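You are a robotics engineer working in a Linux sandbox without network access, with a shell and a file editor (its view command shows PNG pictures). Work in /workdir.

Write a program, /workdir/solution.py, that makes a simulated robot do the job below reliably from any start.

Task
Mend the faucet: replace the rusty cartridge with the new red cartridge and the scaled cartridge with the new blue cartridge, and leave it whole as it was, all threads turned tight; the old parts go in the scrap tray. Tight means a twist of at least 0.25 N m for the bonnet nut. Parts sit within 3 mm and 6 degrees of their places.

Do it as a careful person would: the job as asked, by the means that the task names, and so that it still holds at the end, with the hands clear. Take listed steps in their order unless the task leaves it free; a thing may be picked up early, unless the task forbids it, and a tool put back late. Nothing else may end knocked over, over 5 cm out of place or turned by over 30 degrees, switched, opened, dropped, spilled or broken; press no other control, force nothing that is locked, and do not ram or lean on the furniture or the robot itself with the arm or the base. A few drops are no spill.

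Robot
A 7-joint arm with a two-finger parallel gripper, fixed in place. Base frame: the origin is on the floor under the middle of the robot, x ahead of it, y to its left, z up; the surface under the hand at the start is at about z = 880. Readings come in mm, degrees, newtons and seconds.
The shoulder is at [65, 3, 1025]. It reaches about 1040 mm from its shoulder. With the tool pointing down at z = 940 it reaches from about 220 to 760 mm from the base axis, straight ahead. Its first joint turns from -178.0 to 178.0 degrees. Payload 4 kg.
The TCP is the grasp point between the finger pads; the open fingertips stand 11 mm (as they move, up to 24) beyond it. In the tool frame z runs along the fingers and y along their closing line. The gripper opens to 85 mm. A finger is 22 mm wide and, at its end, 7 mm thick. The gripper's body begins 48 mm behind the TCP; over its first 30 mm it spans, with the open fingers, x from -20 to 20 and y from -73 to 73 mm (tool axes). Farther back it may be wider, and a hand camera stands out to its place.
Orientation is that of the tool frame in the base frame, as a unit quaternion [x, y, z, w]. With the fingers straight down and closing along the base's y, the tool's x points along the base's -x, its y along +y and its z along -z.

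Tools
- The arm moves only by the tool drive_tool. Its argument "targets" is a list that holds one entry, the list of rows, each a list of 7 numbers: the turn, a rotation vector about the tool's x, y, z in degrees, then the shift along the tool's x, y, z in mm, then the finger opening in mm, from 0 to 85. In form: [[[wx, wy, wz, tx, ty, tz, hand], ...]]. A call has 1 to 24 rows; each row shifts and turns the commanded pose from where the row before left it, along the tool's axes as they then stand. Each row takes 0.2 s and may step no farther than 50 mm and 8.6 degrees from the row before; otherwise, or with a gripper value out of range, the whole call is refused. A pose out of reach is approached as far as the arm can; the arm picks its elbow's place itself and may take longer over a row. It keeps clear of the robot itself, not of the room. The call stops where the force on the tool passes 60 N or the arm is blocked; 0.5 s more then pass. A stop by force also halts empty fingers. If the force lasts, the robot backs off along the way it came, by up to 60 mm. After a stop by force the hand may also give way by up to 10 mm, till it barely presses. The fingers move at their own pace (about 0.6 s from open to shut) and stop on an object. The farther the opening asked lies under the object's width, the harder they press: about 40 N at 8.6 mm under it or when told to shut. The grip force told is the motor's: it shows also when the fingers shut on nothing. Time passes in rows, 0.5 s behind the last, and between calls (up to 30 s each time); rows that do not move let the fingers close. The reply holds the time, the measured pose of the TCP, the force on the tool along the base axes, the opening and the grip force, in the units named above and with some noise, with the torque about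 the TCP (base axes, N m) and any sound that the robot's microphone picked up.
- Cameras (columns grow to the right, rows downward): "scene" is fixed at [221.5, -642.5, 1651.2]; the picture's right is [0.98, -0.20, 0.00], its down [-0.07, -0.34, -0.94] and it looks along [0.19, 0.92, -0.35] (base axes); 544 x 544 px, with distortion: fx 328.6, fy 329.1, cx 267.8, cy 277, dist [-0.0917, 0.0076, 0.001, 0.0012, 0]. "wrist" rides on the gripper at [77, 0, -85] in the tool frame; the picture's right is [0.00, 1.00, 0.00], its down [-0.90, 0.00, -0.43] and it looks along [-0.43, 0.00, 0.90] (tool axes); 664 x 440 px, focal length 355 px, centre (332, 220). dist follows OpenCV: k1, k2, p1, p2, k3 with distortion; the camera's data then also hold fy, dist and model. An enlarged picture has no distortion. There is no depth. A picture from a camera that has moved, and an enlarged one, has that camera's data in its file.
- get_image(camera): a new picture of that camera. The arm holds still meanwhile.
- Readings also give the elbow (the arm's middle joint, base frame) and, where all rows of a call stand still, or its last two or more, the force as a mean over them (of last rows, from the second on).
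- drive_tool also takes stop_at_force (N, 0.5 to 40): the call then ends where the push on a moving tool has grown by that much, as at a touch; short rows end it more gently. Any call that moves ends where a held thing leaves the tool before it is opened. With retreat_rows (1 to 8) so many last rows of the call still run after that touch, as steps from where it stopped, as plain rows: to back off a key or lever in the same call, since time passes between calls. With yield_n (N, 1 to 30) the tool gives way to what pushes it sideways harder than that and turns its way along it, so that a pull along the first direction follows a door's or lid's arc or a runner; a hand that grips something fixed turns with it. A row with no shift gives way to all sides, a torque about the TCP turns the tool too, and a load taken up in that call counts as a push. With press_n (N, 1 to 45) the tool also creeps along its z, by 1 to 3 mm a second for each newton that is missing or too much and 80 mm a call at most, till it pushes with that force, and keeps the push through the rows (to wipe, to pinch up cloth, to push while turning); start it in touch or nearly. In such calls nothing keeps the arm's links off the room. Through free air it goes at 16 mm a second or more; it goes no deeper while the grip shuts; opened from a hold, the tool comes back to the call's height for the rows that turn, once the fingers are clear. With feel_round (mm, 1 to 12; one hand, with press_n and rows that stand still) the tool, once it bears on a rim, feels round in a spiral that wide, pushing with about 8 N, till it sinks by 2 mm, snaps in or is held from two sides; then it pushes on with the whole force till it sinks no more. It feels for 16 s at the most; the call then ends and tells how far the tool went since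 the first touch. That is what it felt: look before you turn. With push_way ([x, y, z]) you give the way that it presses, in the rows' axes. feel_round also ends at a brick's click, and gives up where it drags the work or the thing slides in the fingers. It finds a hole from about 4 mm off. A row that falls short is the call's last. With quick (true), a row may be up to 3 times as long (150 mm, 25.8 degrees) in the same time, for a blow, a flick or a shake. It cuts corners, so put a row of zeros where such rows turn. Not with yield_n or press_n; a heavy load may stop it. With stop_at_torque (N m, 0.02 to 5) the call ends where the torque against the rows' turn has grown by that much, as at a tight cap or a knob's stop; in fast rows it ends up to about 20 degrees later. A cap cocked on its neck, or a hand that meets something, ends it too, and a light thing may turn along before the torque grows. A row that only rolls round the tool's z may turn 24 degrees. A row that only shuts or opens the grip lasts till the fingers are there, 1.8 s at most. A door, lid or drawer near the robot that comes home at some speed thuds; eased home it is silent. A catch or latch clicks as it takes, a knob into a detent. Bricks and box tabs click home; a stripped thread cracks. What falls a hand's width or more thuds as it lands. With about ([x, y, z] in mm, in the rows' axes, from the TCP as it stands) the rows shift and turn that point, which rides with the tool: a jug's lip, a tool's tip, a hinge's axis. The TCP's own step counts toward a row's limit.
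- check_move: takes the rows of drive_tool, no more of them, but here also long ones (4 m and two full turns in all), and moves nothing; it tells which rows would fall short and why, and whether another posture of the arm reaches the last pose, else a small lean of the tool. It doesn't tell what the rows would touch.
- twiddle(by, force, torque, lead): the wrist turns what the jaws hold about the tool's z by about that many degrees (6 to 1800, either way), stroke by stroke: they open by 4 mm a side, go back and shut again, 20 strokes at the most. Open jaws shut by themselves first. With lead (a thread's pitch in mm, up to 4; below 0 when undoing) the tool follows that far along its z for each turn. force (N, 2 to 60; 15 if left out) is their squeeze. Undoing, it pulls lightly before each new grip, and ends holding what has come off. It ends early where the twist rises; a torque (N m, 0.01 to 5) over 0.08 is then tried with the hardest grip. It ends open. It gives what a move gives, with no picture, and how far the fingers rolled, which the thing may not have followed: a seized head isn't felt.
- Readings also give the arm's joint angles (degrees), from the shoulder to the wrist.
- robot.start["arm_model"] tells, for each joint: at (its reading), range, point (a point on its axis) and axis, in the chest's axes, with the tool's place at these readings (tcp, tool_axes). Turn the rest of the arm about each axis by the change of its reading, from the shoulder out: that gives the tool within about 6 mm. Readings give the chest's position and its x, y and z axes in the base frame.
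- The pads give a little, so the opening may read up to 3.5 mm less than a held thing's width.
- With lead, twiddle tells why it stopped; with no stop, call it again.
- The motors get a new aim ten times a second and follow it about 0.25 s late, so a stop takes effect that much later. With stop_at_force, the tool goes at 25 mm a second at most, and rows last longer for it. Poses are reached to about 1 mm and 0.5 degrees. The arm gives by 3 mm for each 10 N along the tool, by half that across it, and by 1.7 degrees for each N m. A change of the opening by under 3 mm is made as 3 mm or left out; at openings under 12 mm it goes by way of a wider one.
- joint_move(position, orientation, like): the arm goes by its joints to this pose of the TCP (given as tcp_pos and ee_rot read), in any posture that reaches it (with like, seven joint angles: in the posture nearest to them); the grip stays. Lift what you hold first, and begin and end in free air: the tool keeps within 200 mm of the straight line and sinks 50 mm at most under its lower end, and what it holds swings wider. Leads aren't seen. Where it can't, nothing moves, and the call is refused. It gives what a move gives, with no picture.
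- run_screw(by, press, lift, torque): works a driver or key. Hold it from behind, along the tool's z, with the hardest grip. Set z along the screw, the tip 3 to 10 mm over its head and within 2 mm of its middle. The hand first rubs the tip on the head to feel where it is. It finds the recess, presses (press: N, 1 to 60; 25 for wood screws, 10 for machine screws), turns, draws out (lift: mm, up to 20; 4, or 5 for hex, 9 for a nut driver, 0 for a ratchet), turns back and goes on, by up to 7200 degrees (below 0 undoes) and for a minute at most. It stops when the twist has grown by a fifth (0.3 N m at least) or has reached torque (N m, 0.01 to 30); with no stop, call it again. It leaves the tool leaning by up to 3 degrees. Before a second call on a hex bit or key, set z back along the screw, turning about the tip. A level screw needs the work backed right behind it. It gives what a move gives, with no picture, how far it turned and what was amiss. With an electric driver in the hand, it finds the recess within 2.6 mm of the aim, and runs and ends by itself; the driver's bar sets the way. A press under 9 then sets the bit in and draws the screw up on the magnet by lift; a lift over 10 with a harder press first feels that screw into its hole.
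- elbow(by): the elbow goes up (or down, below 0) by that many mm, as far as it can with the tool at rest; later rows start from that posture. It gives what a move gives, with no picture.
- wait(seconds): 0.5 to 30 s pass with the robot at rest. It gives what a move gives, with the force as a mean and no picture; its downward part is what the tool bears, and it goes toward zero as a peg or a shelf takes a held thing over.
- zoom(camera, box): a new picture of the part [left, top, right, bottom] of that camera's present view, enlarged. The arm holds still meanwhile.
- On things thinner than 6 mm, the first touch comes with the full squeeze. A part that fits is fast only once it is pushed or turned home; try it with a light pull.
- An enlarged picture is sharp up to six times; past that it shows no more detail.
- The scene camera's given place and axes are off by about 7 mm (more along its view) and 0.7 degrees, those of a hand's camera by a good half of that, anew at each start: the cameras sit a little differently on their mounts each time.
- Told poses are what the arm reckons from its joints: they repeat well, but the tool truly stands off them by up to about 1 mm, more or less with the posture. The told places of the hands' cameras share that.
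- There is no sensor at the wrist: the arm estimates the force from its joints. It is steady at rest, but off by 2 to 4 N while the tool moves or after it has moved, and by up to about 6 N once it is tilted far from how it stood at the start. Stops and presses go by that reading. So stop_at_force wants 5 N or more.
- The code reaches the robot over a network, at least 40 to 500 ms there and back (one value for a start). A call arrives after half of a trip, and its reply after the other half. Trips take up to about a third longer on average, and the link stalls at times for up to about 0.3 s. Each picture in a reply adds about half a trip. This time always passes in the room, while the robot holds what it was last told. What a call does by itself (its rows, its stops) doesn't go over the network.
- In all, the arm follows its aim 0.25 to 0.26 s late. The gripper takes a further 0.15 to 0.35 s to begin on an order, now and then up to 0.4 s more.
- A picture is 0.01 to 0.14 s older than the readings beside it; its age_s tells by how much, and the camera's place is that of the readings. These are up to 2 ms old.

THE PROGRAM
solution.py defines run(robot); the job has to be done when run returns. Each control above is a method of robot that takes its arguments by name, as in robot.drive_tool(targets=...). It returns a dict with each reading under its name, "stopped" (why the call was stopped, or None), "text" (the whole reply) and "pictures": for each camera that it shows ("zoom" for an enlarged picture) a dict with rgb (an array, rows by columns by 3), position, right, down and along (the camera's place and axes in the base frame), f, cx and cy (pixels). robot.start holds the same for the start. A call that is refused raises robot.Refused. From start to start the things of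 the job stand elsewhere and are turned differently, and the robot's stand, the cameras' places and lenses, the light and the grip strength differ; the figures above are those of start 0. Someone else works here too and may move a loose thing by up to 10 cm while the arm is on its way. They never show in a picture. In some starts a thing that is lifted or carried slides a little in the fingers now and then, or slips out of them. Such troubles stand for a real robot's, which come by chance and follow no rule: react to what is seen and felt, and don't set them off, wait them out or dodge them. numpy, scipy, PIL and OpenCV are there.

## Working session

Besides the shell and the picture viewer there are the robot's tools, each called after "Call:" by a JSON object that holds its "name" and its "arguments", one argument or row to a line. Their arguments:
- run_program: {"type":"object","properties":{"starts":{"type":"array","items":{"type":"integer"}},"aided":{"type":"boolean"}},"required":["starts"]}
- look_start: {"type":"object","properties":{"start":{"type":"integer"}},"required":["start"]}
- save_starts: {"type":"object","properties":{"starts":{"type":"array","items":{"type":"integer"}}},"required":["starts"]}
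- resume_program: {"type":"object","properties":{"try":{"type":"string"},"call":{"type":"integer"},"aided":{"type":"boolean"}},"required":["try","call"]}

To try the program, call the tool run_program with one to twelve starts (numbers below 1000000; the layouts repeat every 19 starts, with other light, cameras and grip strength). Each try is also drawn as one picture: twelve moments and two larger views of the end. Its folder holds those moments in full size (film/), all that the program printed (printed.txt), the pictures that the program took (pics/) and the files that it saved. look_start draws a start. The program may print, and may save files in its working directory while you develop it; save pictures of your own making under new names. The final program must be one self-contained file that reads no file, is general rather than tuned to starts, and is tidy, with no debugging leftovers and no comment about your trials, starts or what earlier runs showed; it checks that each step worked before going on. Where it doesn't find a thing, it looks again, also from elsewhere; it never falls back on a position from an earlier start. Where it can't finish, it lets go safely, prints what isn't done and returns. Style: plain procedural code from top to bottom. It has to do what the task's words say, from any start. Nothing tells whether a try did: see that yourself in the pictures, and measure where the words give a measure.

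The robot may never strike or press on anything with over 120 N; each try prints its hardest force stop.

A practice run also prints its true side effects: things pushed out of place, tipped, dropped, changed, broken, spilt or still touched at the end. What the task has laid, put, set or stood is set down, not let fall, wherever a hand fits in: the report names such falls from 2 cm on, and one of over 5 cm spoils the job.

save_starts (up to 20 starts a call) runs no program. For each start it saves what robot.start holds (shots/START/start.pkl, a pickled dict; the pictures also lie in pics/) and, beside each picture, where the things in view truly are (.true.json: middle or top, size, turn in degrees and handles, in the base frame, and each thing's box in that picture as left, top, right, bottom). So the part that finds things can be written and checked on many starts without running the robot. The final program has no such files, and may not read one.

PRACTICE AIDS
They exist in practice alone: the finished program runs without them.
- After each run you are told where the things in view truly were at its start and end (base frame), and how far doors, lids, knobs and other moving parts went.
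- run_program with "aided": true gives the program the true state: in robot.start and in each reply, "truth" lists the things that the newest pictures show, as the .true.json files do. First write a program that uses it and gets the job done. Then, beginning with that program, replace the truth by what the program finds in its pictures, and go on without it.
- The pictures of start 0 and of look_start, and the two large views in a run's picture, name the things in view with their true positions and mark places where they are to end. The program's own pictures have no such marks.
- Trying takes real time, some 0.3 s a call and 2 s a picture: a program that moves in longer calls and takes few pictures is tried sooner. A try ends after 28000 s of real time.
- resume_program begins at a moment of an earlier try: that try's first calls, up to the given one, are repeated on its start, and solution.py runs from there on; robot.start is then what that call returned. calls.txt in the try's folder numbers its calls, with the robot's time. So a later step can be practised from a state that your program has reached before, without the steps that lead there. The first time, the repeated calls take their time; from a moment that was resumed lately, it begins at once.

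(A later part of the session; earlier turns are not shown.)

View /workdir/runs/028_start18/film.png

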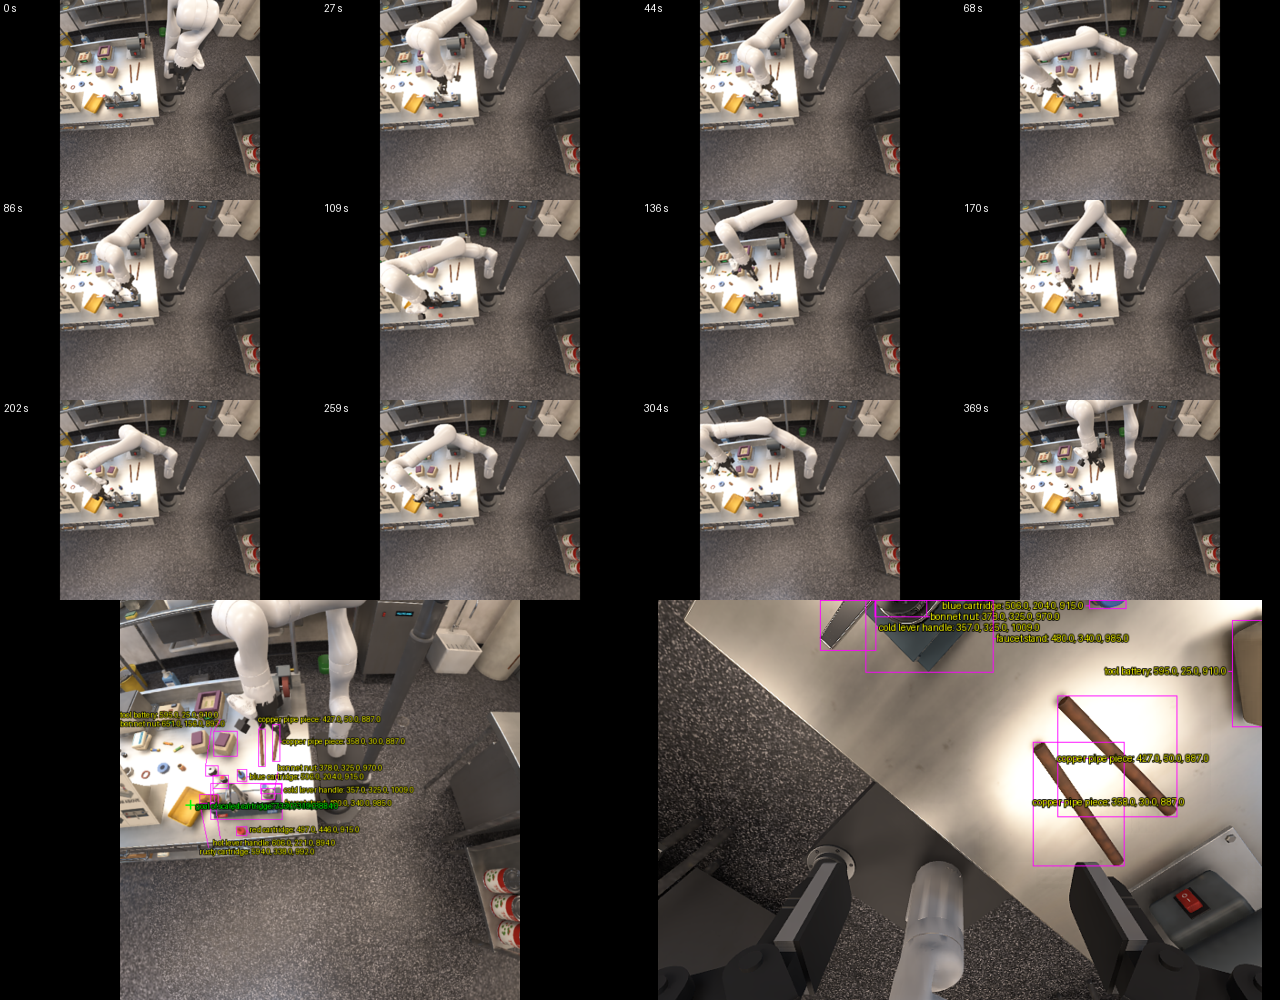

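```bash
cd /workdir; awk '$1>=385 && $1<=440' runs/028_start12/log.txt | grep -vE "travel|stop_at_force|fit_standing" | sed -E 's/ +/ /g' | cut -c1-200; grep -h "has_slid.*handle" runs/028*/log.txt | sed -E 's/ +/ /g; s/\| p \[[^]]*\]//' | cut -c1-140
```

```text
 387 569 inhand 0.68 [-0.04 0.17 0.24] 0.7
 387 569 inhand 0.68 [-0.04 0.17 0.24] 0.7
 387 569 has_slid hot handle -> False hold [ 1.12 -0.41 25.92] pitch -4.9 | p [530.03 155.94 920.3 ] ax120.4/4.7 T[541.0, 136.0, 909.0] yaw120.0 tilt0 z[894.0, 923.0] 
 389 572 feel_to [530.12 156.37 901.12] ax120.2/4.9 -> False at [530.2 156.2 905.8] F [ 1.3 0.1 -0.6] 
 395 578 sight hot handle 14 -> ([530.73 155.45 880.2 ] ax-59.9/0.0) T[541.0, 137.0, 894.0] yaw119.0 tilt0 z[880.0, 908.0] 
 395 578 check_valve hot
 398 581 sight hot bonnet nut 10 -> ([532.18 274.84 957.2 ] ax0.0/0.0) T[532.0, 275.0, 970.0] yaw-174.0 tilt0 z[957.0, 983.0] 
 398 581 follow_valve hot -> 0.00 
 398 581 pick_up hot handle hot (([531.89 275.23 995.2 ] 0.00))
 398 581 best_grasp hot handle hot (([531.89 275.23 995.2 ] 0.00)) -> ([530.73 155.45 906.2 ] ax120.1/0.0 [ 0. 0. 43.5]) 
 401 583 sight hot handle 6 -> ([530.74 155.77 880.2 ] ax-61.3/0.0) T[541.0, 137.0, 894.0] yaw119.0 tilt0 z[880.0, 908.0] 
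 405 589 feel_to [530.74 155.77 906.2 ] ax120.1/0.0 -> True at [530.5 155.5 905.3] F [ 1.4 -0.2 0.7] 
 410 594 pick_up -> {} 
 410 594 put_down hot handle hot (([531.89 275.23 995.2 ] 0.00))
 417 601 inhand 0.61 [ 0.93 -0.2 -0.68] 1.9
 417 601 inhand 0.64 [ 1.08 -0.36 0.08] 4.3
 417 601 has_slid hot handle -> False hold [-0.25 -0. 26.4 ] pitch 0.3 | p [ 531.46 274.81 1053.44] ax-178.6/0.2 T[553.0, 275.0, 1040.0] yaw-179.0 tilt4 z[1023.0, 1056.0] 
 419 606 feel_to [ 531.76 275.23 1016.6 ] ax-178.5/0.3 -> False at [ 532.4 275.4 1023.4] F [ 2.4 0.2 -0.3] 
 420 608 > drive_tool {'press_n': 15} stop: [] [ 531.9 275.3 1022.5] F [ 1.7 -1.6 14.9] Tz 0.19 w 28.3 
 424 613 check_valve hot
 427 615 sight hot handle 10 -> ([532.69 275.13 995.2 ] ax1.3/0.0) T[554.0, 276.0, 1011.0] yaw-179.0 tilt0 z[997.0, 1025.0] 
 427 615 follow_valve hot -> 0.00 
 427 615 press_cap hot
 432 624 feel_to [ 531.89 275.23 1035.7 ] -> False at [ 531. 275.1 1048.8] F [ 1.5 -1. 0.5] 
 433 626 > drive_tool {'press_n': 25} stop: ['heard: snap'] [ 530.5 274.9 1047.5] F [-2.3 -5. 24.6] Tz 0.24 w 0.0 
 436 630 press_cap -> True 
 436 630 check_valve hot
 438 631 sight hot handle 10 -> ([531.83 274.98 995.2 ] ax1.5/0.0) T[553.0, 276.0, 1010.0] yaw-178.0 tilt0 z[996.0, 1024.0] 
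 438 631 follow_valve hot -> 0.00 
 438 631 bring cold handle bench
 438 631 check_valve cold
 120 204 has_slid hot handle -> False hold [-5.7 -0. 25.63] pitch 12.0  ax-104.8/11.9 T[444.0, -322.0, 909.0] yaw75.0 tilt0 z[894.0, 923.0] 
 378 691 has_slid hot handle -> False hold [-0.46 -0. 26.25] pitch -0.2  ax-43.8/0.2 T[552.0, -232.0, 1041.0] yaw135.0 tilt0 z[1027.0, 1055.
 426 767 has_slid cold handle -> False hold [ 0.1 -0. 26.15] pitch 0.2  ax120.2/0.4 T[290.0, -147.0, 909.0] yaw119.0 tilt0 z[894.0, 923.0] 
 752 1337 has_slid cold handle -> False hold [-0.44 0. 26.35] pitch 0.2  ax135.9/0.2 T[376.0, -57.0, 1041.0] yaw135.0 tilt0 z[1027.0, 1056.0
 117 171 has_slid hot handle -> False hold [-5.64 -0. 27.12] pitch 12.0  ax-105.1/11.7 T[478.0, -286.0, 908.0] yaw74.0 tilt0 z[894.0, 922.0]
 419 659 has_slid hot handle -> False hold [ 0.53 0. 26. ] pitch -0.1  ax-43.1/0.8 T[586.0, -197.0, 1041.0] yaw135.0 tilt0 z[1026.0, 1055.0]
 465 721 has_slid cold handle -> True hold [-3.05 0.14 26.65] pitch 1.4  ax119.4/0.5 T[318.0, -105.0, 908.0] yaw119.0 tilt0 z[894.0, 923.0] 
 792 1225 has_slid cold handle -> False hold [-0.22 0. 26.1 ] pitch 0.0  ax-47.3/0.3 T[411.0, -22.0, 1041.0] yaw135.0 tilt0 z[1027.0, 1055.0
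 115 152 has_slid hot handle -> False hold [-5.4 -0. 25.53] pitch 11.9  ax-60.0/11.8 T[541.0, 136.0, 909.0] yaw120.0 tilt0 z[894.0, 923.0] 
 382 562 has_slid hot handle -> True hold [ 1.12 -0.41 25.92] pitch -4.9  ax-178.1/0.2 T[553.0, 276.0, 1040.0] yaw-179.0 tilt4 z[1023.0, 105
 387 569 has_slid hot handle -> False hold [ 1.12 -0.41 25.92] pitch -4.9  ax120.4/4.7 T[541.0, 136.0, 909.0] yaw120.0 tilt0 z[894.0, 923.0]
 417 601 has_slid hot handle -> False hold [-0.25 -0. 26.4 ] pitch 0.3  ax-178.6/0.2 T[553.0, 275.0, 1040.0] yaw-179.0 tilt4 z[1023.0, 1056.
 468 669 has_slid cold handle -> False hold [-0.45 0. 26.7 ] pitch 0.1  ax-59.9/0.4 T[390.0, 146.0, 908.0] yaw-60.0 tilt0 z[894.0, 923.0] 
 117 152 has_slid hot handle -> False hold [-5.7 -0. 26.14] pitch 11.5  ax-105.4/11.1 T[479.0, -358.0, 909.0] yaw75.0 tilt0 z[895.0, 923.0] 
 123 175 has_slid hot handle -> False hold [-5.39 -0. 25.44] pitch 11.9  ax-59.9/11.9 T[542.0, 35.0, 909.0] yaw120.0 tilt0 z[894.0, 923.0] 
 395 603 has_slid hot handle -> False hold [ 0.14 -0. 26.3 ] pitch 0.1  ax1.3/0.2 T[553.0, 175.0, 1041.0] yaw-180.0 tilt0 z[1027.0, 1055.0] 
 438 662 has_slid cold handle -> False hold [-0.09 -0. 25.6 ] pitch -0.3  ax149.8/0.2 T[302.0, 56.0, 909.0] yaw149.0 tilt0 z[895.0, 923.0] 
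 768 1139 has_slid cold handle -> False hold [ 0.16 0. 26. ] pitch -0.1  ax180.0/0.3 T[306.0, 175.0, 1042.0] yaw180.0 tilt0 z[1027.0, 1056.0
 108 137 has_slid hot handle -> True hold [-8.26 0.24 25.85] pitch 16.2  ax-59.9/12.1 T[590.0, 36.0, 908.0] yaw120.0 tilt2 z[893.0, 923.0] 
 396 564 has_slid hot handle -> False hold [ 0.37 -0. 26.55] pitch -0.2  ax1.3/0.4 T[604.0, 174.0, 1041.0] yaw-180.0 tilt0 z[1027.0, 1056.0]
 447 630 has_slid cold handle -> True hold [-2.07 -0.17 26.13] pitch 4.1  ax44.7/0.5 T[385.0, 70.0, 906.0] yaw44.0 tilt4 z[890.0, 923.0] 
 784 1094 has_slid cold handle -> False hold [-0.95 0. 25.85] pitch 0.0  ax-179.8/0.5 T[357.0, 174.0, 1041.0] yaw-180.0 tilt0 z[1026.0, 1055
 117 166 has_slid hot handle -> False hold [-5.37 -0. 26. ] pitch 11.9  ax-60.1/11.8 T[541.0, 137.0, 908.0] yaw119.0 tilt1 z[894.0, 923.0] 
 401 613 has_slid hot handle -> False hold [ 0.11 -0. 26.95] pitch 0.1  ax0.9/0.3 T[553.0, 275.0, 1040.0] yaw-180.0 tilt0 z[1026.0, 1055.0] 
 446 671 has_slid cold handle -> False hold [ 0.27 -0. 26.55] pitch 0.0  ax165.3/0.2 T[309.0, 151.0, 909.0] yaw165.0 tilt0 z[894.0, 923.0] 
 774 1151 has_slid cold handle -> False hold [-0.48 -0. 26.05] pitch -0.1  ax-177.9/0.3 T[306.0, 274.0, 1041.0] yaw-179.0 tilt0 z[1026.0, 10
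 113 175 has_slid hot handle -> False hold [-5.21 0. 25.93] pitch 11.7  ax-15.1/11.7 T[498.0, 336.0, 909.0] yaw165.0 tilt0 z[895.0, 923.0] 
 389 660 has_slid hot handle -> False hold [-0.06 0. 26.15] pitch 0.0  ax46.2/0.3 T[409.0, 445.0, 1041.0] yaw-135.0 tilt1 z[1027.0, 1055.0] 
 435 728 has_slid cold handle -> False hold [-0.46 0. 25.35] pitch 0.0  ax-0.3/0.5 T[313.0, 201.0, 908.0] yaw179.0 tilt0 z[894.0, 922.0] 
 117 168 has_slid hot handle -> True hold [-7.4 -0.07 26.16] pitch 16.6  ax44.9/11.8 T[605.0, 220.0, 906.0] yaw-135.0 tilt4 z[890.0, 923.0] 
 115 159 has_slid hot handle -> False hold [-5.39 0. 25.33] pitch 12.1  ax-90.1/12.0 T[245.0, -572.0, 908.0] yaw90.0 tilt0 z[894.0, 923.0] 
 375 601 has_slid hot handle -> False hold [ 0.07 0. 26.1 ] pitch -0.2  ax-89.2/0.5 T[374.0, -554.0, 1041.0] yaw89.0 tilt0 z[1026.0, 1055.0]
 422 665 has_slid cold handle -> False hold [ 0.44 0. 26.3 ] pitch 0.2  ax-45.2/0.3 T[270.0, -345.0, 908.0] yaw-44.0 tilt0 z[894.0, 922.0] 
```

```bash
cd /workdir; ls; wc -l src/*; cat build.sh; cat src/a_head.py src/b_motion.py
```

```text
build.sh
dev
old
pics
runs
shots
solution.py
src
start0
v
  129 src/a_head.py
  102 src/b_motion.py
  132 src/c_clear.py
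  131 src/d_camera.py
  139 src/e_fit.py
  169 src/f_faucet.py
  267 src/g_find.py
  192 src/h_carry.py
   54 src/i_screw.py
   69 src/z_run.py
 1384 total
#!/bin/bash
cd /workdir; cat src/[a-z]_*.py "$@" > solution.py; python3 -m pyflakes solution.py 2>/dev/null; python3 -c "import solution"; wc -l solution.py
"""Mend the faucet: swap both cartridges, tighten the nuts, put the handles back.

Lengths are in mm and angles in degrees, in the robot's base frame. A hand's yaw is the
direction of the tool's x axis, which is the side that carries the camera. A part has a foot
(the middle of its underside) and axes: z runs up through it, x along its lever or its ports.
"""
import cv2
import numpy as np
from scipy.optimize import least_squares, minimize
from scipy.spatial.transform import Rotation

UP = np.array([0.0, 0.0, 1.0])

# The arm.
SHOULDER = np.array([60.0, 0.0, 1025.0])
ARM_REACH = 722.0           # shoulder to wrist centre, short of the stretched arm
STRONG_REACH = 460.0        # out to here from the shoulder, the wrist can pull hard upward
NEAREST = 175.0             # from the first joint's axis to the TCP
HAND_LENGTH = 310.0         # wrist centre to TCP
ROLL_RANGE = 155.0          # of the last joint, with a reserve
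TIP = 24.0                  # shut fingertips beyond the TCP

# The faucet. Heights count from the bench.
VALVE_SPACING = 203.2
CAP_HEIGHT = 143.5
CAP_RADIUS = 9.5
THREAD_PITCH = 1.5
THREAD_LENGTH = 4.5
TIGHT_TORQUE = 0.5
TRAY_HALF = (55.0, 75.0)
TRAY_FLOOR = 4.0
TRAY_HEIGHT = 30.0

# Kinds of part: a stack of drums (from, to, radius) with further circles (height, radius) on it,
# the foot's height on the valve, and the TCP's height and the opening when it is gripped.
SEAT = {'drums': [(0, 25.3, 16.5)], 'circles': [(26, 12.65), (24.3, 11.4)], 'top': 26, 'seated': 64}
CARTRIDGE = {'drums': [(1, 25.6, 11), (25.6, 34.2, 15), (35, 68, 4.75)], 'circles': [(69.2, 3.5), (7.5, 11.25)],
             'top': 69, 'seated': 64, 'grip': 61.5, 'width': 9.6, 'open': 30}
NUT = {'drums': [(0.8, 25.3, 21.35)], 'circles': [(25.5, 5.5)],
       'top': 26, 'seated': 77, 'grip': 24.5, 'width': 42.8, 'open': 58}
HANDLE = {'drums': [(0.6, 24, 14.45)], 'circles': [(27.4, 12), (28.1, CAP_RADIUS)],
          'lever': np.array([(15, 6.2, 23), (58.5, 4.6, 23), (58.5, -4.6, 23), (15, -6.2, 23)]),
          'top': 28.5, 'seated': 115, 'grip': 26, 'width': 28.3, 'open': 46}

S = {}                      # latest readings and all that has been found so far


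class Trouble(Exception):
    """A step that went wrong."""


# ---------------------------------------------------------------- geometry

def wrap(angle, period=360.0):
    return (angle + period / 2) % period - period / 2


def heading(angle):
    angle = np.radians(angle)
    return np.stack([np.cos(angle), np.sin(angle), 0 * angle], -1)


def bearing(vector):
    return np.degrees(np.arctan2(vector[1], vector[0]))


def azimuth(point):
    return bearing(point - SHOULDER)


def at_height(point, z):
    return np.array([point[0], point[1], z], float)


def apart(a, b):
    """Distance as seen from above."""
    return float(np.hypot(a[0] - b[0], a[1] - b[1]))


def unit(vector):
    return vector / max(np.linalg.norm(vector), 1e-9)


def turn(rotvec):
    return Rotation.from_rotvec(rotvec, degrees=True).as_matrix()


def angle_between(axes, other):
    return np.degrees(Rotation.from_matrix(axes.T @ other).magnitude())


def swing(a, b):
    """Rotation vector of the shortest turn from direction a to direction b."""
    axis = np.cross(a, b)
    return unit(axis) * np.degrees(np.arctan2(np.linalg.norm(axis), a @ b))


def hand_axes(yaw, lean=(0.0, 0.0, 0.0)):
    """Tool axes for fingers down at this yaw, then leant by a rotation vector."""
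    return turn(lean) @ np.column_stack([heading(yaw), heading(yaw - 90), -UP])


def yaw_and_lean(axes):
    lean = swing(-UP, axes[:, 2])
    return bearing(turn(-lean) @ axes[:, 0]), lean


def fingertip(width):
    """How far the fingertips stand beyond the TCP at this opening."""
    return TIP - 13 * (max(width, 0) / 85) ** 2.4


def ceiling(point, axes):
    """Highest TCP over this point that the arm reaches with these tool axes."""
    wrist = point - HAND_LENGTH * axes[:, 2]
    room = ARM_REACH ** 2 - apart(wrist, SHOULDER) ** 2
    return SHOULDER[2] + np.sign(room) * np.sqrt(abs(room)) + HAND_LENGTH * axes[2, 2]


def last_joint(point, axes):
    """About where the last joint stands for this pose."""
    return wrap(yaw_and_lean(axes)[0] - azimuth(point))


def reachable(point, axes):
    near = min(apart(point, SHOULDER), apart(point - HAND_LENGTH * axes[:, 2], SHOULDER))
    return point[2] <= ceiling(point, axes) and near >= NEAREST and abs(last_joint(point, axes)) <= ROLL_RANGE


# ---------------------------------------------------------------- motion

def note(reply):
    S['p'] = np.array(reply['tcp_pos'], float)
    S['R'] = Rotation.from_quat(reply['ee_rot']).as_matrix()
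    S['force'] = np.array(reply['force'], float)
    S['width'] = reply['grip_width']
    S['joints'] = np.array(reply['joint angles'], float)
    return reply


def drive(rows, **options):
    """Send rows of turn and shift with the present grip, until they end or are stopped."""
    rows = [[float(x) for x in row] + [float(S['grip'])] for row in rows]
    for first in range(0, len(rows), 24):
        reply = note(S['robot'].drive_tool(targets=[rows[first:first + 24]], **options))
        if S['held'] and S['width'] < S['held']['shape']['width'] - 5:
            part, S['held'] = S['held'], None
            part.update(place='lost', foot=S['p'])
            raise Trouble(f"the {part['name']} slipped out of the fingers")
        if reply['stopped']:
            break
    return reply


def rest(rows=2):
    return drive([[0] * 6] * rows)


def poses_between(p0, R0, p1, R1, step=40.0):
    """Poses along a straight line; the hand rolls the way that keeps the last joint in range."""
    (yaw0, lean0), (yaw1, lean1) = yaw_and_lean(R0), yaw_and_lean(R1)
    roll = last_joint(p1, R1) - last_joint(p0, R0) + wrap(azimuth(p1) - azimuth(p0))
    if abs(wrap(roll)) < 10:
        roll = wrap(roll)
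    count = int(max(1, np.ceil(np.linalg.norm(p1 - p0) / step),
                    np.ceil((abs(roll) + np.linalg.norm(lean1 - lean0)) / 8.2)))
    return [(p0 + (p1 - p0) * k, hand_axes(yaw0 + roll * k, lean0 + (lean1 - lean0) * k))
            for k in np.arange(1, count + 1) / count]


def follow(poses, **options):
    """Drive through these poses, with further ones put in where a step is too long."""
    rows, p, R = [], S['p'], S['R']
    for goal in poses:
        for q, Q in poses_between(p, R, *goal, step=45.0):
            rows.append([*Rotation.from_matrix(R.T @ Q).as_rotvec(degrees=True), *(R.T @ (q - p))])
            p, R = q, Q
    return drive(rows, **options)


def move(p, R=None, step=30.0, **options):
    R = S['R'] if R is None else R
    return follow(poses_between(S['p'], S['R'], np.array(p, float), R, step), **options)


def settle(p, R):
    """Take out what error is left from a pose."""
    for _ in range(3):
        if np.linalg.norm(S['p'] - p) < 0.6 and angle_between(S['R'], R) < 0.4:
            break
        move(p, R)


def feel_to(p, R=None, force=7):
    """Move slowly till something is in the way twice at the same place. Tells whether the point was reached."""
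    for attempt in range(6):
        before = S['p']
        if not move(p, R, step=4, stop_at_force=force)['stopped']:
            return True
        if attempt and np.linalg.norm(S['p'] - before) < 0.8:
            break
    return False


def roll(angle, rate, lead=0.0, **options):
    """Roll the hand, anticlockwise as seen from above, rising by `lead` a turn. Tells how far, and if it stopped."""
    count = int(np.ceil(abs(angle) / rate))
    before = yaw_and_lean(S['R'])[0]
    reply = drive([[0, 0, -angle / count, 0, 0, -lead * angle / count / 360]] * count, **options)
    return abs(angle / 2 + wrap(yaw_and_lean(S['R'])[0] - before - angle / 2)), bool(reply['stopped'])


def set_grip(opening):
    """Open or shut, wait till the fingers stand, and tell their opening."""
    S['grip'] = opening
    rest(1)
    for _ in range(5):
        before = S['width']
        rest(2)
        if abs(S['width'] - before) < 0.6:
            break
    return S['width']


def swing_to(p, R):
    """Go there by the joints, into the plain posture with the elbow on top."""
    like = [azimuth(p), 10, 0, 75, 0, 95, last_joint(p, R)]
    note(S['robot'].joint_move(position=[float(x) for x in p], like=[float(x) for x in like],
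                               orientation=[float(x) for x in Rotation.from_matrix(R).as_quat()]))
```

```bash
cd /workdir; cat src/c_clear.py src/d_camera.py src/e_fit.py
```

```text
# ---------------------------------------------------------------- keeping clear

def faucet_line():
    return bearing(S['valves']['hot']['seat']['foot'] - S['valves']['cold']['seat']['foot'])


def on_faucet(along, front, height=0.0):
    """A point counted from the middle between the valves: towards the hot one, to the front and up."""
    middle = sum(valve['seat']['foot'] for valve in S['valves'].values()) / 2
    line = faucet_line()
    return at_height(middle, S['bench'] + height) + along * heading(line) + front * heading(line + 90)


def block(a, b, radius, top, bottom=0.0):
    """An obstacle: seen from above, all that lies within the radius of the line from a to b."""
    return [a[0], a[1], b[0], b[1], radius, bottom, top]


def rods(shape):
    """The shape as round rods: both ends, in its own axes, and the radius."""
    found = [(low * UP, high * UP, radius) for low, high, radius in shape['drums'][:-1]]
    low, _, radius = shape['drums'][-1]
    found.append((low * UP, shape['top'] * UP, radius))
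    if 'lever' in shape:
        found.append((np.array([15, 0, 21]), np.array([55, 0, 21]), 5.5))
    return found


def obstacles(without=()):
    """The faucet, the tray and the parts as blocks, and a wall where the working space ends."""
    bench = S['bench']
    blocks = [block(on_faucet(-128, front), on_faucet(128, front), 16, bench + 66) for front in (-30, 0, 30)]
    blocks.append(block(on_faucet(655, -500), on_faucet(655, 500), 300, bench + 330))
    blocks.append(block(on_faucet(0, 0), on_faucet(0, 0), 18, bench + 95))
    arch = [on_faucet(0, 42 - 42 * np.cos(angle), 161 + 42 * np.sin(angle)) for angle in np.linspace(0, np.pi, 7)]
    spout = [on_faucet(0, 0, 95)] + arch + [on_faucet(0, 84, 148)]
    blocks += [block(a, b, 9, max(a[2], b[2]) + 8, min(a[2], b[2]) - 8) for a, b in zip(spout, spout[1:])]
    if S['tray']:
        corners = [in_tray(x * TRAY_HALF[0], y * TRAY_HALF[1]) for x, y in ((1, 1), (1, -1), (-1, -1), (-1, 1))]
        blocks += [block(corners[k - 1], corners[k], 3, bench + TRAY_HEIGHT) for k in range(4)]
    for part in S['parts']:
        if part['place'] not in ('hand', 'lost') and not any(part is other for other in without):
            for start, end, radius in rods(part['shape']):
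                a, b = part['foot'] + part['axes'] @ start, part['foot'] + part['axes'] @ end
                bulge = radius * np.hypot(*unit(b - a)[:2])
                blocks.append(block(a, b, radius, max(a[2], b[2]) + bulge, min(a[2], b[2]) - bulge))
    return np.array(blocks, np.float32)


def distance_to(blocks, points):
    """How far the nearest of these points is from the nearest block."""
    x, y, z = np.reshape(points, (-1, 3, 1)).astype(np.float32).transpose(1, 0, 2)
    ax, ay, bx, by, radius, bottom, top = blocks.T
    dx, dy = bx - ax, by - ay
    share = np.clip(((x - ax) * dx + (y - ay) * dy) / (dx * dx + dy * dy + 1e-6), 0, 1)
    beside = np.hypot(x - ax - share * dx, y - ay - share * dy) - radius
    over = np.maximum(bottom - z, z - top)
    return float(np.where((beside > 0) & (over > 0), np.hypot(beside, over), np.maximum(beside, over)).min())


def box_points(*ranges):
    """Points on the surface of a box, given by its ranges in x, y and z."""
    steps = [np.linspace(low, high, int(np.ceil(abs(high - low) / 15)) + 1) for low, high in ranges]
    points = np.stack(np.meshgrid(*steps), -1).reshape(-1, 3)
    return points[(points[..., None] == np.array(ranges)).any((1, 2))]


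def hand_points(width):
    """Fingers, body, camera and wrist as points in the tool's axes."""
    tip, inner, outer = fingertip(width), width / 2, 62 + 0.14 * width
    finger = np.vstack([box_points((-11, 11), (inner, inner + 13), (tip - 38, tip)),
                        box_points((-19, 19), (inner + 2, inner + 36), (tip - 60, tip - 38))])
    wrist = 40 * heading(np.arange(0, 360, 24.0)) - np.arange(100, 220, 16)[:, None, None] * UP
    return np.vstack([finger, finger * [1, -1, 1], wrist.reshape(-1, 3),
                      box_points((-20, 20), (-outer, outer), (-100, tip - 60)),
                      box_points((-55, -40), (-15, 15), (-125, -85)),
                      box_points((45, 99), (-15, 15), (-128, -85)),
                      box_points((38, 82), (-52, 52), (-163, -148))])


def part_points(shape, foot, axes):
    """Points round a part that stands at this pose."""
    points = []
    for start, end, radius in rods(shape):
        ring = radius * heading(np.arange(0, 360, 30.0)) @ turn(swing(UP, unit(end - start))).T
        points += [middle + ring for middle in np.linspace(start, end, 4)]
    return foot + np.vstack(points) @ axes.T


def room(blocks, points, poses):
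    """The least distance from the blocks of points that ride with the hand through these poses."""
    return min(distance_to(blocks, p + points @ R.T) for p, R in poses)


def route(p, R, floor, bulge, step):
    """Poses to rise by, to cross by no lower than `floor` and bowed aside by `bulge`, and to come down by."""
    line = [(S['p'], S['R'])] + poses_between(S['p'], S['R'], p, R, step)
    aside = heading(90 + (bearing(p - S['p']) if apart(p, S['p']) > 20 else faucet_line()))
    across = []
    for (q, Q), share in zip(line, np.linspace(0, 1, len(line))):
        q = q + bulge * np.sin(np.pi * share) * aside
        across.append((at_height(q, min(max(q[2], floor), ceiling(q, Q))), Q))
    return poses_between(S['p'], S['R'], *across[0], step), across[1:], poses_between(*across[-1], p, R, step)


def travel(p, R):
    """Go to a pose by the lowest way that is clear, with whatever the hand holds."""
    points = hand_points(S['width'] if S['held'] else max(S['width'], S['grip']))
    if S['held']:
        points = np.vstack([points, part_points(S['held']['shape'], *S['held']['hold'])])
    blocks = obstacles()
    wanted = min(15, room(blocks, points, [(S['p'], S['R']), (p, R)]) - 1)
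    floor = S['bench'] + 80 - min((points @ R[2]).min(), (points @ S['R'][2]).min())
    if apart(p, S['p']) < 5 and angle_between(R, S['R']) < 15:
        floor = S['bench']
    ways = [(rise, bulge) for rise in range(0, 211, 30) for bulge in (0, -60, 60, -120, 120)]
    best = (-np.inf, None)
    for rise, bulge in sorted(ways, key=lambda way: 1.5 * way[0] + abs(way[1])):
        poses = sum(route(p, R, floor + rise, bulge, 14), [])
        if all(apart(q, SHOULDER) > NEAREST - 15 and q[2] > min(p[2], S['p'][2], floor) - 1 for q, _ in poses):
            best = max(best, (room(blocks, points, poses), (floor + rise, bulge)), key=lambda way: way[0])
            if best[0] >= wanted:
                break
    if best[0] < min(wanted, 4):
        raise Trouble('there is no clear way for the hand')
    for leg in route(p, R, *best[1], 30):
        if np.linalg.norm(leg[-1][0] - S['p']) > 1 or angle_between(leg[-1][1], S['R']) > 0.5:
            follow(leg)
            if np.linalg.norm(leg[-1][0] - S['p']) > 6:
                raise Trouble('the hand was held up on its way')


# ---------------------------------------------------------------- cameras

def view_of(picture):
    """A picture with its lens and its told pose."""
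    p, R = np.array(picture['position'], float), np.column_stack([picture['right'], picture['down'], picture['along']])
    return {'rgb': picture['rgb'], 'dist': picture.get('dist'), 'p': p, 'R': R, 'told': (p, R),
            'f': np.array([picture['f'], picture.get('fy', picture['f'])]),
            'c': np.array([picture['cx'], picture['cy']]) - 0.5}


def on_hand(view, p, R, mount):
    """A wrist view with the hand at this pose; the mount is a turn and a shift of the camera in its own axes."""
    axes = R @ S['eye_axes']
    return dict(view, hand=(p, R, S['width']), R=axes @ turn(mount[:3]), p=p + R @ S['eye'] + axes @ mount[3:])


def hand_in(view):
    """The hand's pose as a wrist picture tells it, which is finer than the arm's own reading."""
    R = view['told'][1] @ S['eye_axes'].T
    return view['told'][0] - S['eye_offset'] - R @ S['eye'], Rotation.from_matrix(R).as_matrix()


def wrist_view(picture):
    view = dict(view_of(picture), reading=(S['p'], S['R']))
    S['p'], S['R'] = hand_in(view)
    return on_hand(view, S['p'], S['R'], S['mount'])


def look():
    return wrist_view(S['robot'].get_image(camera='wrist')['pictures']['wrist'])


def look_from_afar():
    return view_of(S['robot'].get_image(camera='scene')['pictures']['scene'])


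def look_closely(point, half):
    """An enlarged wrist picture of all within `half` mm of a point."""
    view = on_hand(S['lens'], S['p'], S['R'], S['mount'])
    size = np.array(view['rgb'].shape[1::-1])
    depth = max((point - view['p']) @ view['R'][:, 2], 1.0)
    span = size * np.clip(2 * half * view['f'][0] / depth / size[1], 1 / 6, 1)
    corner = np.clip(project(view, point) - span / 2, 0, size - span)
    box = [int(x) for x in (*corner, *(corner + span))]
    return wrist_view(S['robot'].zoom(camera='wrist', box=box)['pictures']['zoom'])


def view_from(point, slant, distance, yaws=(), without=()):
    """Take the camera to a clear sight of the point, `slant` off the fingers' way and near one of the yaws."""
    options = []
    for lean in (0, 15):
        for farther in (0, 40, 80):
            for yaw in range(0, 360, 15):
                R = hand_axes(yaw, -lean * heading(azimuth(point) + 90))
                back = R @ [np.sin(np.radians(slant)), 0, -np.cos(np.radians(slant))]
                p = point + (distance + farther) * back - R @ S['eye']
                if reachable(p, R):
                    effort = np.linalg.norm(p - S['p']) + abs(last_joint(p, R) - last_joint(S['p'], S['R']))
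                    off = min((abs(wrap(yaw - wanted)) for wanted in yaws), default=0)
                    options.append((4 * lean + farther + 0.2 * effort + 3 * off, p, R, back))
    options.sort(key=lambda option: option[0])
    blocks, others, points = obstacles(), obstacles(without), hand_points(max(S['width'], S['grip']))
    for margin in (15, 5, -100):
        for _, p, R, back in options:
            sight_line = point + np.arange(10, distance, 8)[:, None] * back
            if distance_to(others, sight_line) > margin and room(blocks, points, [(p, R)]) > 12:
                return travel(p, R)
    raise Trouble('there is no place to look from')


def project(view, points):
    local = (np.asarray(points, float) - view['p']) @ view['R']
    xy = local[..., :2] / np.maximum(local[..., 2:], 1.0)
    if view['dist'] is not None:
        k1, k2, p1, p2, k3 = view['dist']
        x, y = np.moveaxis(np.clip(xy, -1.5, 1.5), -1, 0)
        r = x * x + y * y
        gain = 1 + r * (k1 + r * (k2 + r * k3))
        xy = np.stack([x * gain + 2 * p1 * x * y + p2 * (r + 2 * x * x),
                       y * gain + 2 * p2 * x * y + p1 * (r + 2 * y * y)], -1)
    return xy * view['f'] + view['c']


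def on_plane(view, pixels, z):
    """Where the rays through these pixels meet the level z."""
    xy = (np.reshape(pixels, (-1, 2)) - view['c']) / view['f']
    if view['dist'] is not None and len(xy):
        xy = cv2.undistortPoints(xy[:, None], np.eye(3), np.asarray(view['dist'], float))[:, 0]
    rays = np.column_stack([xy, np.ones(len(xy))]) @ view['R'].T
    points = view['p'] + rays * ((z - view['p'][2]) / np.minimum(rays[:, 2:], -1e-3))
    return points.reshape(np.shape(pixels)[:-1] + (3,))


def in_picture(view, pixels, margin=2):
    size = np.array(view['rgb'].shape[1::-1])
    return np.all((pixels >= margin) & (pixels <= size - 1 - margin), axis=-1)


def sample(image, pixels):
    flat = np.asarray(pixels, np.float32).reshape(-1, 2)
    padded = np.pad(flat, ((0, 512 - len(flat) % 512), (0, 0))).reshape(-1, 512, 2)
    values = cv2.remap(image, padded, None, cv2.INTER_LINEAR).reshape((-1,) + image.shape[2:])
    return values[:len(flat)].reshape(np.shape(pixels)[:-1] + image.shape[2:])


def level_grid(centre, half, pitch):
    """Points of a level square; rows run along y and columns along x."""
    steps = np.arange(-round(half / pitch), round(half / pitch) + 1) * pitch
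    x, y = np.meshgrid(steps, steps)
    return centre + np.stack([x, y, 0 * x], -1)


def tint(rgb, colour):
    """How strongly each pixel shows the colour, whatever its brightness."""
    r, g, b = np.moveaxis(rgb.astype(np.float32), -1, 0)
    if colour == 'red':
        excess = r - g - 1.5 * np.maximum(g - b, 0) - np.maximum(b - g, 0)
    elif colour == 'blue':
        excess = np.minimum(b - r, 2 * (b - g))
    else:
        excess = np.minimum(g - b, 4 * (r - g) + 20)
    return 3 * excess / (r + g + b + 60)


def peaks(image, floor, count, spacing=5):
    """Columns, rows and heights of the highest local maxima."""
    rows, columns = np.nonzero((image >= cv2.dilate(image, np.ones((spacing, spacing)))) & (image > floor))
    order = np.argsort(-image[rows, columns])[:count]
    return np.column_stack([columns[order], rows[order]]), image[rows[order], columns[order]]


# ---------------------------------------------------------------- fitting outlines

def edge_field(view, blur):
    """Thin edges as doubled-angle vectors, blurred so that a clear edge reads 1 along its line."""
    if 'edges' not in view:
        light = cv2.GaussianBlur(np.sqrt(view['rgb'].astype(np.float32) + 8), (0, 0), 1.2)
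        dx, dy = cv2.Sobel(light, -1, 1, 0) / 8, cv2.Sobel(light, -1, 0, 1) / 8
        field = np.dstack([(dx * dx - dy * dy).mean(-1), (2 * dx * dy).mean(-1)])
        size = np.linalg.norm(field, axis=-1) + 1e-9
        half = np.arctan2(field[..., 1], field[..., 0]) / 2
        across = np.dstack([np.cos(half), np.sin(half)])
        pixels = np.dstack(np.meshgrid(np.arange(size.shape[1]), np.arange(size.shape[0])))
        crest = (size >= sample(size, pixels + across)) & (size > sample(size, pixels - across))
        weight = crest * size / (size + 0.06 ** 2) * np.abs(across).max(-1) ** -1
        view['edges'] = {0: (field * (weight / size)[..., None]).astype(np.float32)}
    blur = round(blur * 2) / 2
    if blur not in view['edges']:
        view['edges'][blur] = cv2.GaussianBlur(view['edges'][0], (0, 0), blur) * np.float32(2.5 * blur)
    return view['edges'][blur]


def lever_edges(shape):
    """Points and tangents along the rim of the shape's lever, if it has one."""
    points, tangents = [np.zeros((0, 3))], [np.zeros((0, 3))]
    corners = shape.get('lever', ())
    for start, end in zip(corners, corners[1:]):
        points.append(np.linspace(start, end, int(np.linalg.norm(end - start) / 1.5) + 2))
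        tangents.append(np.tile(unit(end - start), (len(points[-1]), 1)))
    return np.vstack(points), np.vstack(tangents)


def outline(shape, eye):
    """Points and tangents of the shape's edges that show from the eye, all in the shape's axes."""
    points, tangents = ([edges] for edges in lever_edges(shape))
    circles = list(shape['circles'])
    off_axis = max(np.hypot(eye[0], eye[1]), 1.0)
    for low, high, radius in shape['drums']:
        circles += [(low, radius), (high, radius)]
        graze = np.degrees(np.arccos(min(radius / off_axis, 1.0)))
        heights = np.arange(low + 1, high, 2.0 * np.linalg.norm(eye) / off_axis)
        for side in (-graze, graze) if graze > 30 else ():
            points.append(radius * heading(bearing(eye) + side) + heights[:, None] * UP)
            tangents.append(np.tile(UP, (len(heights), 1)))
    for height, radius in circles:
        ring = heading(np.linspace(0, 360, int(radius * 2.5) + 12, endpoint=False))
        if shape is HANDLE and height == shape['drums'][-1][1]:         # its shoulder is rounded
            ring = ring[ring @ unit(eye * [1, 1, 0]) < 0.25 + (eye[2] > 0.97 * np.linalg.norm(eye))]
        points.append(radius * ring + height * UP)
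        tangents.append(np.cross(UP, ring))
    points, tangents = np.vstack(points), np.vstack(tangents)
    sight = (eye - points) / np.linalg.norm(eye - points, axis=1, keepdims=True)
    rays = points[:, None] + np.arange(0.8, 75, 1.2)[:, None] * sight[:, None]
    out = np.hypot(rays[..., 0], rays[..., 1])
    shows = np.ones(len(points), bool)
    for low, high, radius in shape['drums']:
        shows &= ~((out < radius - 0.25) & (rays[..., 2] > low + 0.1) & (rays[..., 2] < high - 0.1)).any(1)
    return points[shows], tangents[shows]


def in_sight(view, points):
    """Which points lie in the picture and not behind the hand's own fingers."""
    p, R, width = view['hand']
    eye, local = (view['p'] - p) @ R, (points - p) @ R
    rays = local[:, None] + np.linspace(0, 0.9, 60)[:, None] * (eye - local)[:, None]
    x, y, z = np.abs(rays[..., 0]), np.abs(rays[..., 1]) - width / 2, rays[..., 2] - fingertip(width)
    pad = (x < 12) & (y > -0.5) & (y < 15) & (z < 1)
    link = (x < 20) & (y > 2) & (y < 45) & (z < -36)
    return in_picture(view, project(view, points), 4) & ~(pad | link).any(1)


def seen_outline(view, shape, foot, axes):
    """The outline in the base frame, as far as it is in sight."""
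    points, tangents = outline(shape, (view['p'] - foot) @ axes)
    points, tangents = foot + points @ axes.T, tangents @ axes.T
    shows = in_sight(view, points)
    return points[shows], tangents[shows]


def agreement(view, points, tangents, slack):
    """Share of an outline that lies on edges of its own direction, within about `slack` mm."""
    pixels = project(view, points)
    along = project(view, points + 0.5 * tangents) - pixels
    x, y = along[..., 0], along[..., 1]
    wanted = np.stack([y * y - x * x, -2 * x * y], -1) / (x * x + y * y + 1e-9)[..., None]
    depth = (points.reshape(-1, 3).mean(0) - view['p']) @ view['R'][:, 2]
    field = edge_field(view, np.clip(slack * view['f'][0] / max(depth, 50), 1, 12))
    return np.clip((sample(field, pixels) * wanted).sum(-1), -0.5, 1).mean(-1)


def fit_shift(view, shape, foot, axes, reach, plane=np.eye(3)):
    """Slide the shape, in the plane of two axes, to where it roughly fits best: share, foot and axes."""
    points, tangents = seen_outline(view, shape, foot, axes)
    if len(points) < 30:
        return 0.0, foot, axes
    pitch = max(0.75, reach / 16)
    shifts = level_grid(np.zeros(3), reach, pitch).reshape(-1, 3) @ plane.T
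    shares = agreement(view, points + shifts[:, None], tangents, 0.7 * pitch)
    return float(shares.max()), foot + shifts[shares.argmax()], axes


def fit_finely(view, shape, foot, axes, shifts, turns=()):
    """Refine a pose along some directions and about some axes: share, foot and axes."""
    share, count = 0.0, len(shifts)
    shifts, turns = np.reshape(shifts, (-1, 3)), np.reshape(turns, (-1, 3))
    for slack in (0.6, 0.3):
        points, tangents = seen_outline(view, shape, foot, axes)
        if len(points) < 30:
            return 0.0, foot, axes
        middle = points.mean(0)

        def misfit(x):
            Q = turn(2 * x[count:] @ turns)
            return -agreement(view, middle + x[:count] @ shifts + (points - middle) @ Q.T, tangents @ Q.T, slack)

        simplex = slack * np.eye(count + len(turns) + 1, count + len(turns), -1)
        best = minimize(misfit, simplex[0], method='Nelder-Mead',
                        options={'initial_simplex': simplex, 'xatol': 0.03, 'fatol': 1e-3})
        Q = turn(2 * best.x[count:] @ turns)
        share, foot, axes = -best.fun, middle + best.x[:count] @ shifts + Q @ (foot - middle), Q @ axes
    return share, foot, axes


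def fit_lever(view, foot, axes, reach):
    """The handle's axes, spun by up to `reach` to where its lever shows."""
    points, tangents = lever_edges(HANDLE)
    spun = np.array([axes @ turn(angle * UP) for angle in np.arange(-reach, reach + 0.5, 1.0)]).transpose(0, 2, 1)
    return spun[agreement(view, foot + points @ spun, tangents @ spun, 0.6).argmax()].T


def fit_standing(view, shape, foot, axes, reach):
    """Fit a part that stands upright within reach of where it is thought to be: share, foot and axes."""
    level = np.eye(3)[:2]
    if shape is HANDLE:
        hub = {key: shape[key] for key in ('drums', 'circles')}
        foot = fit_shift(view, hub, foot, axes, reach)[1]
        return fit_finely(view, shape, foot, fit_lever(view, foot, axes, 180), level, [UP])
    return fit_finely(view, shape, *fit_shift(view, shape, foot, axes, reach)[1:], level)
```

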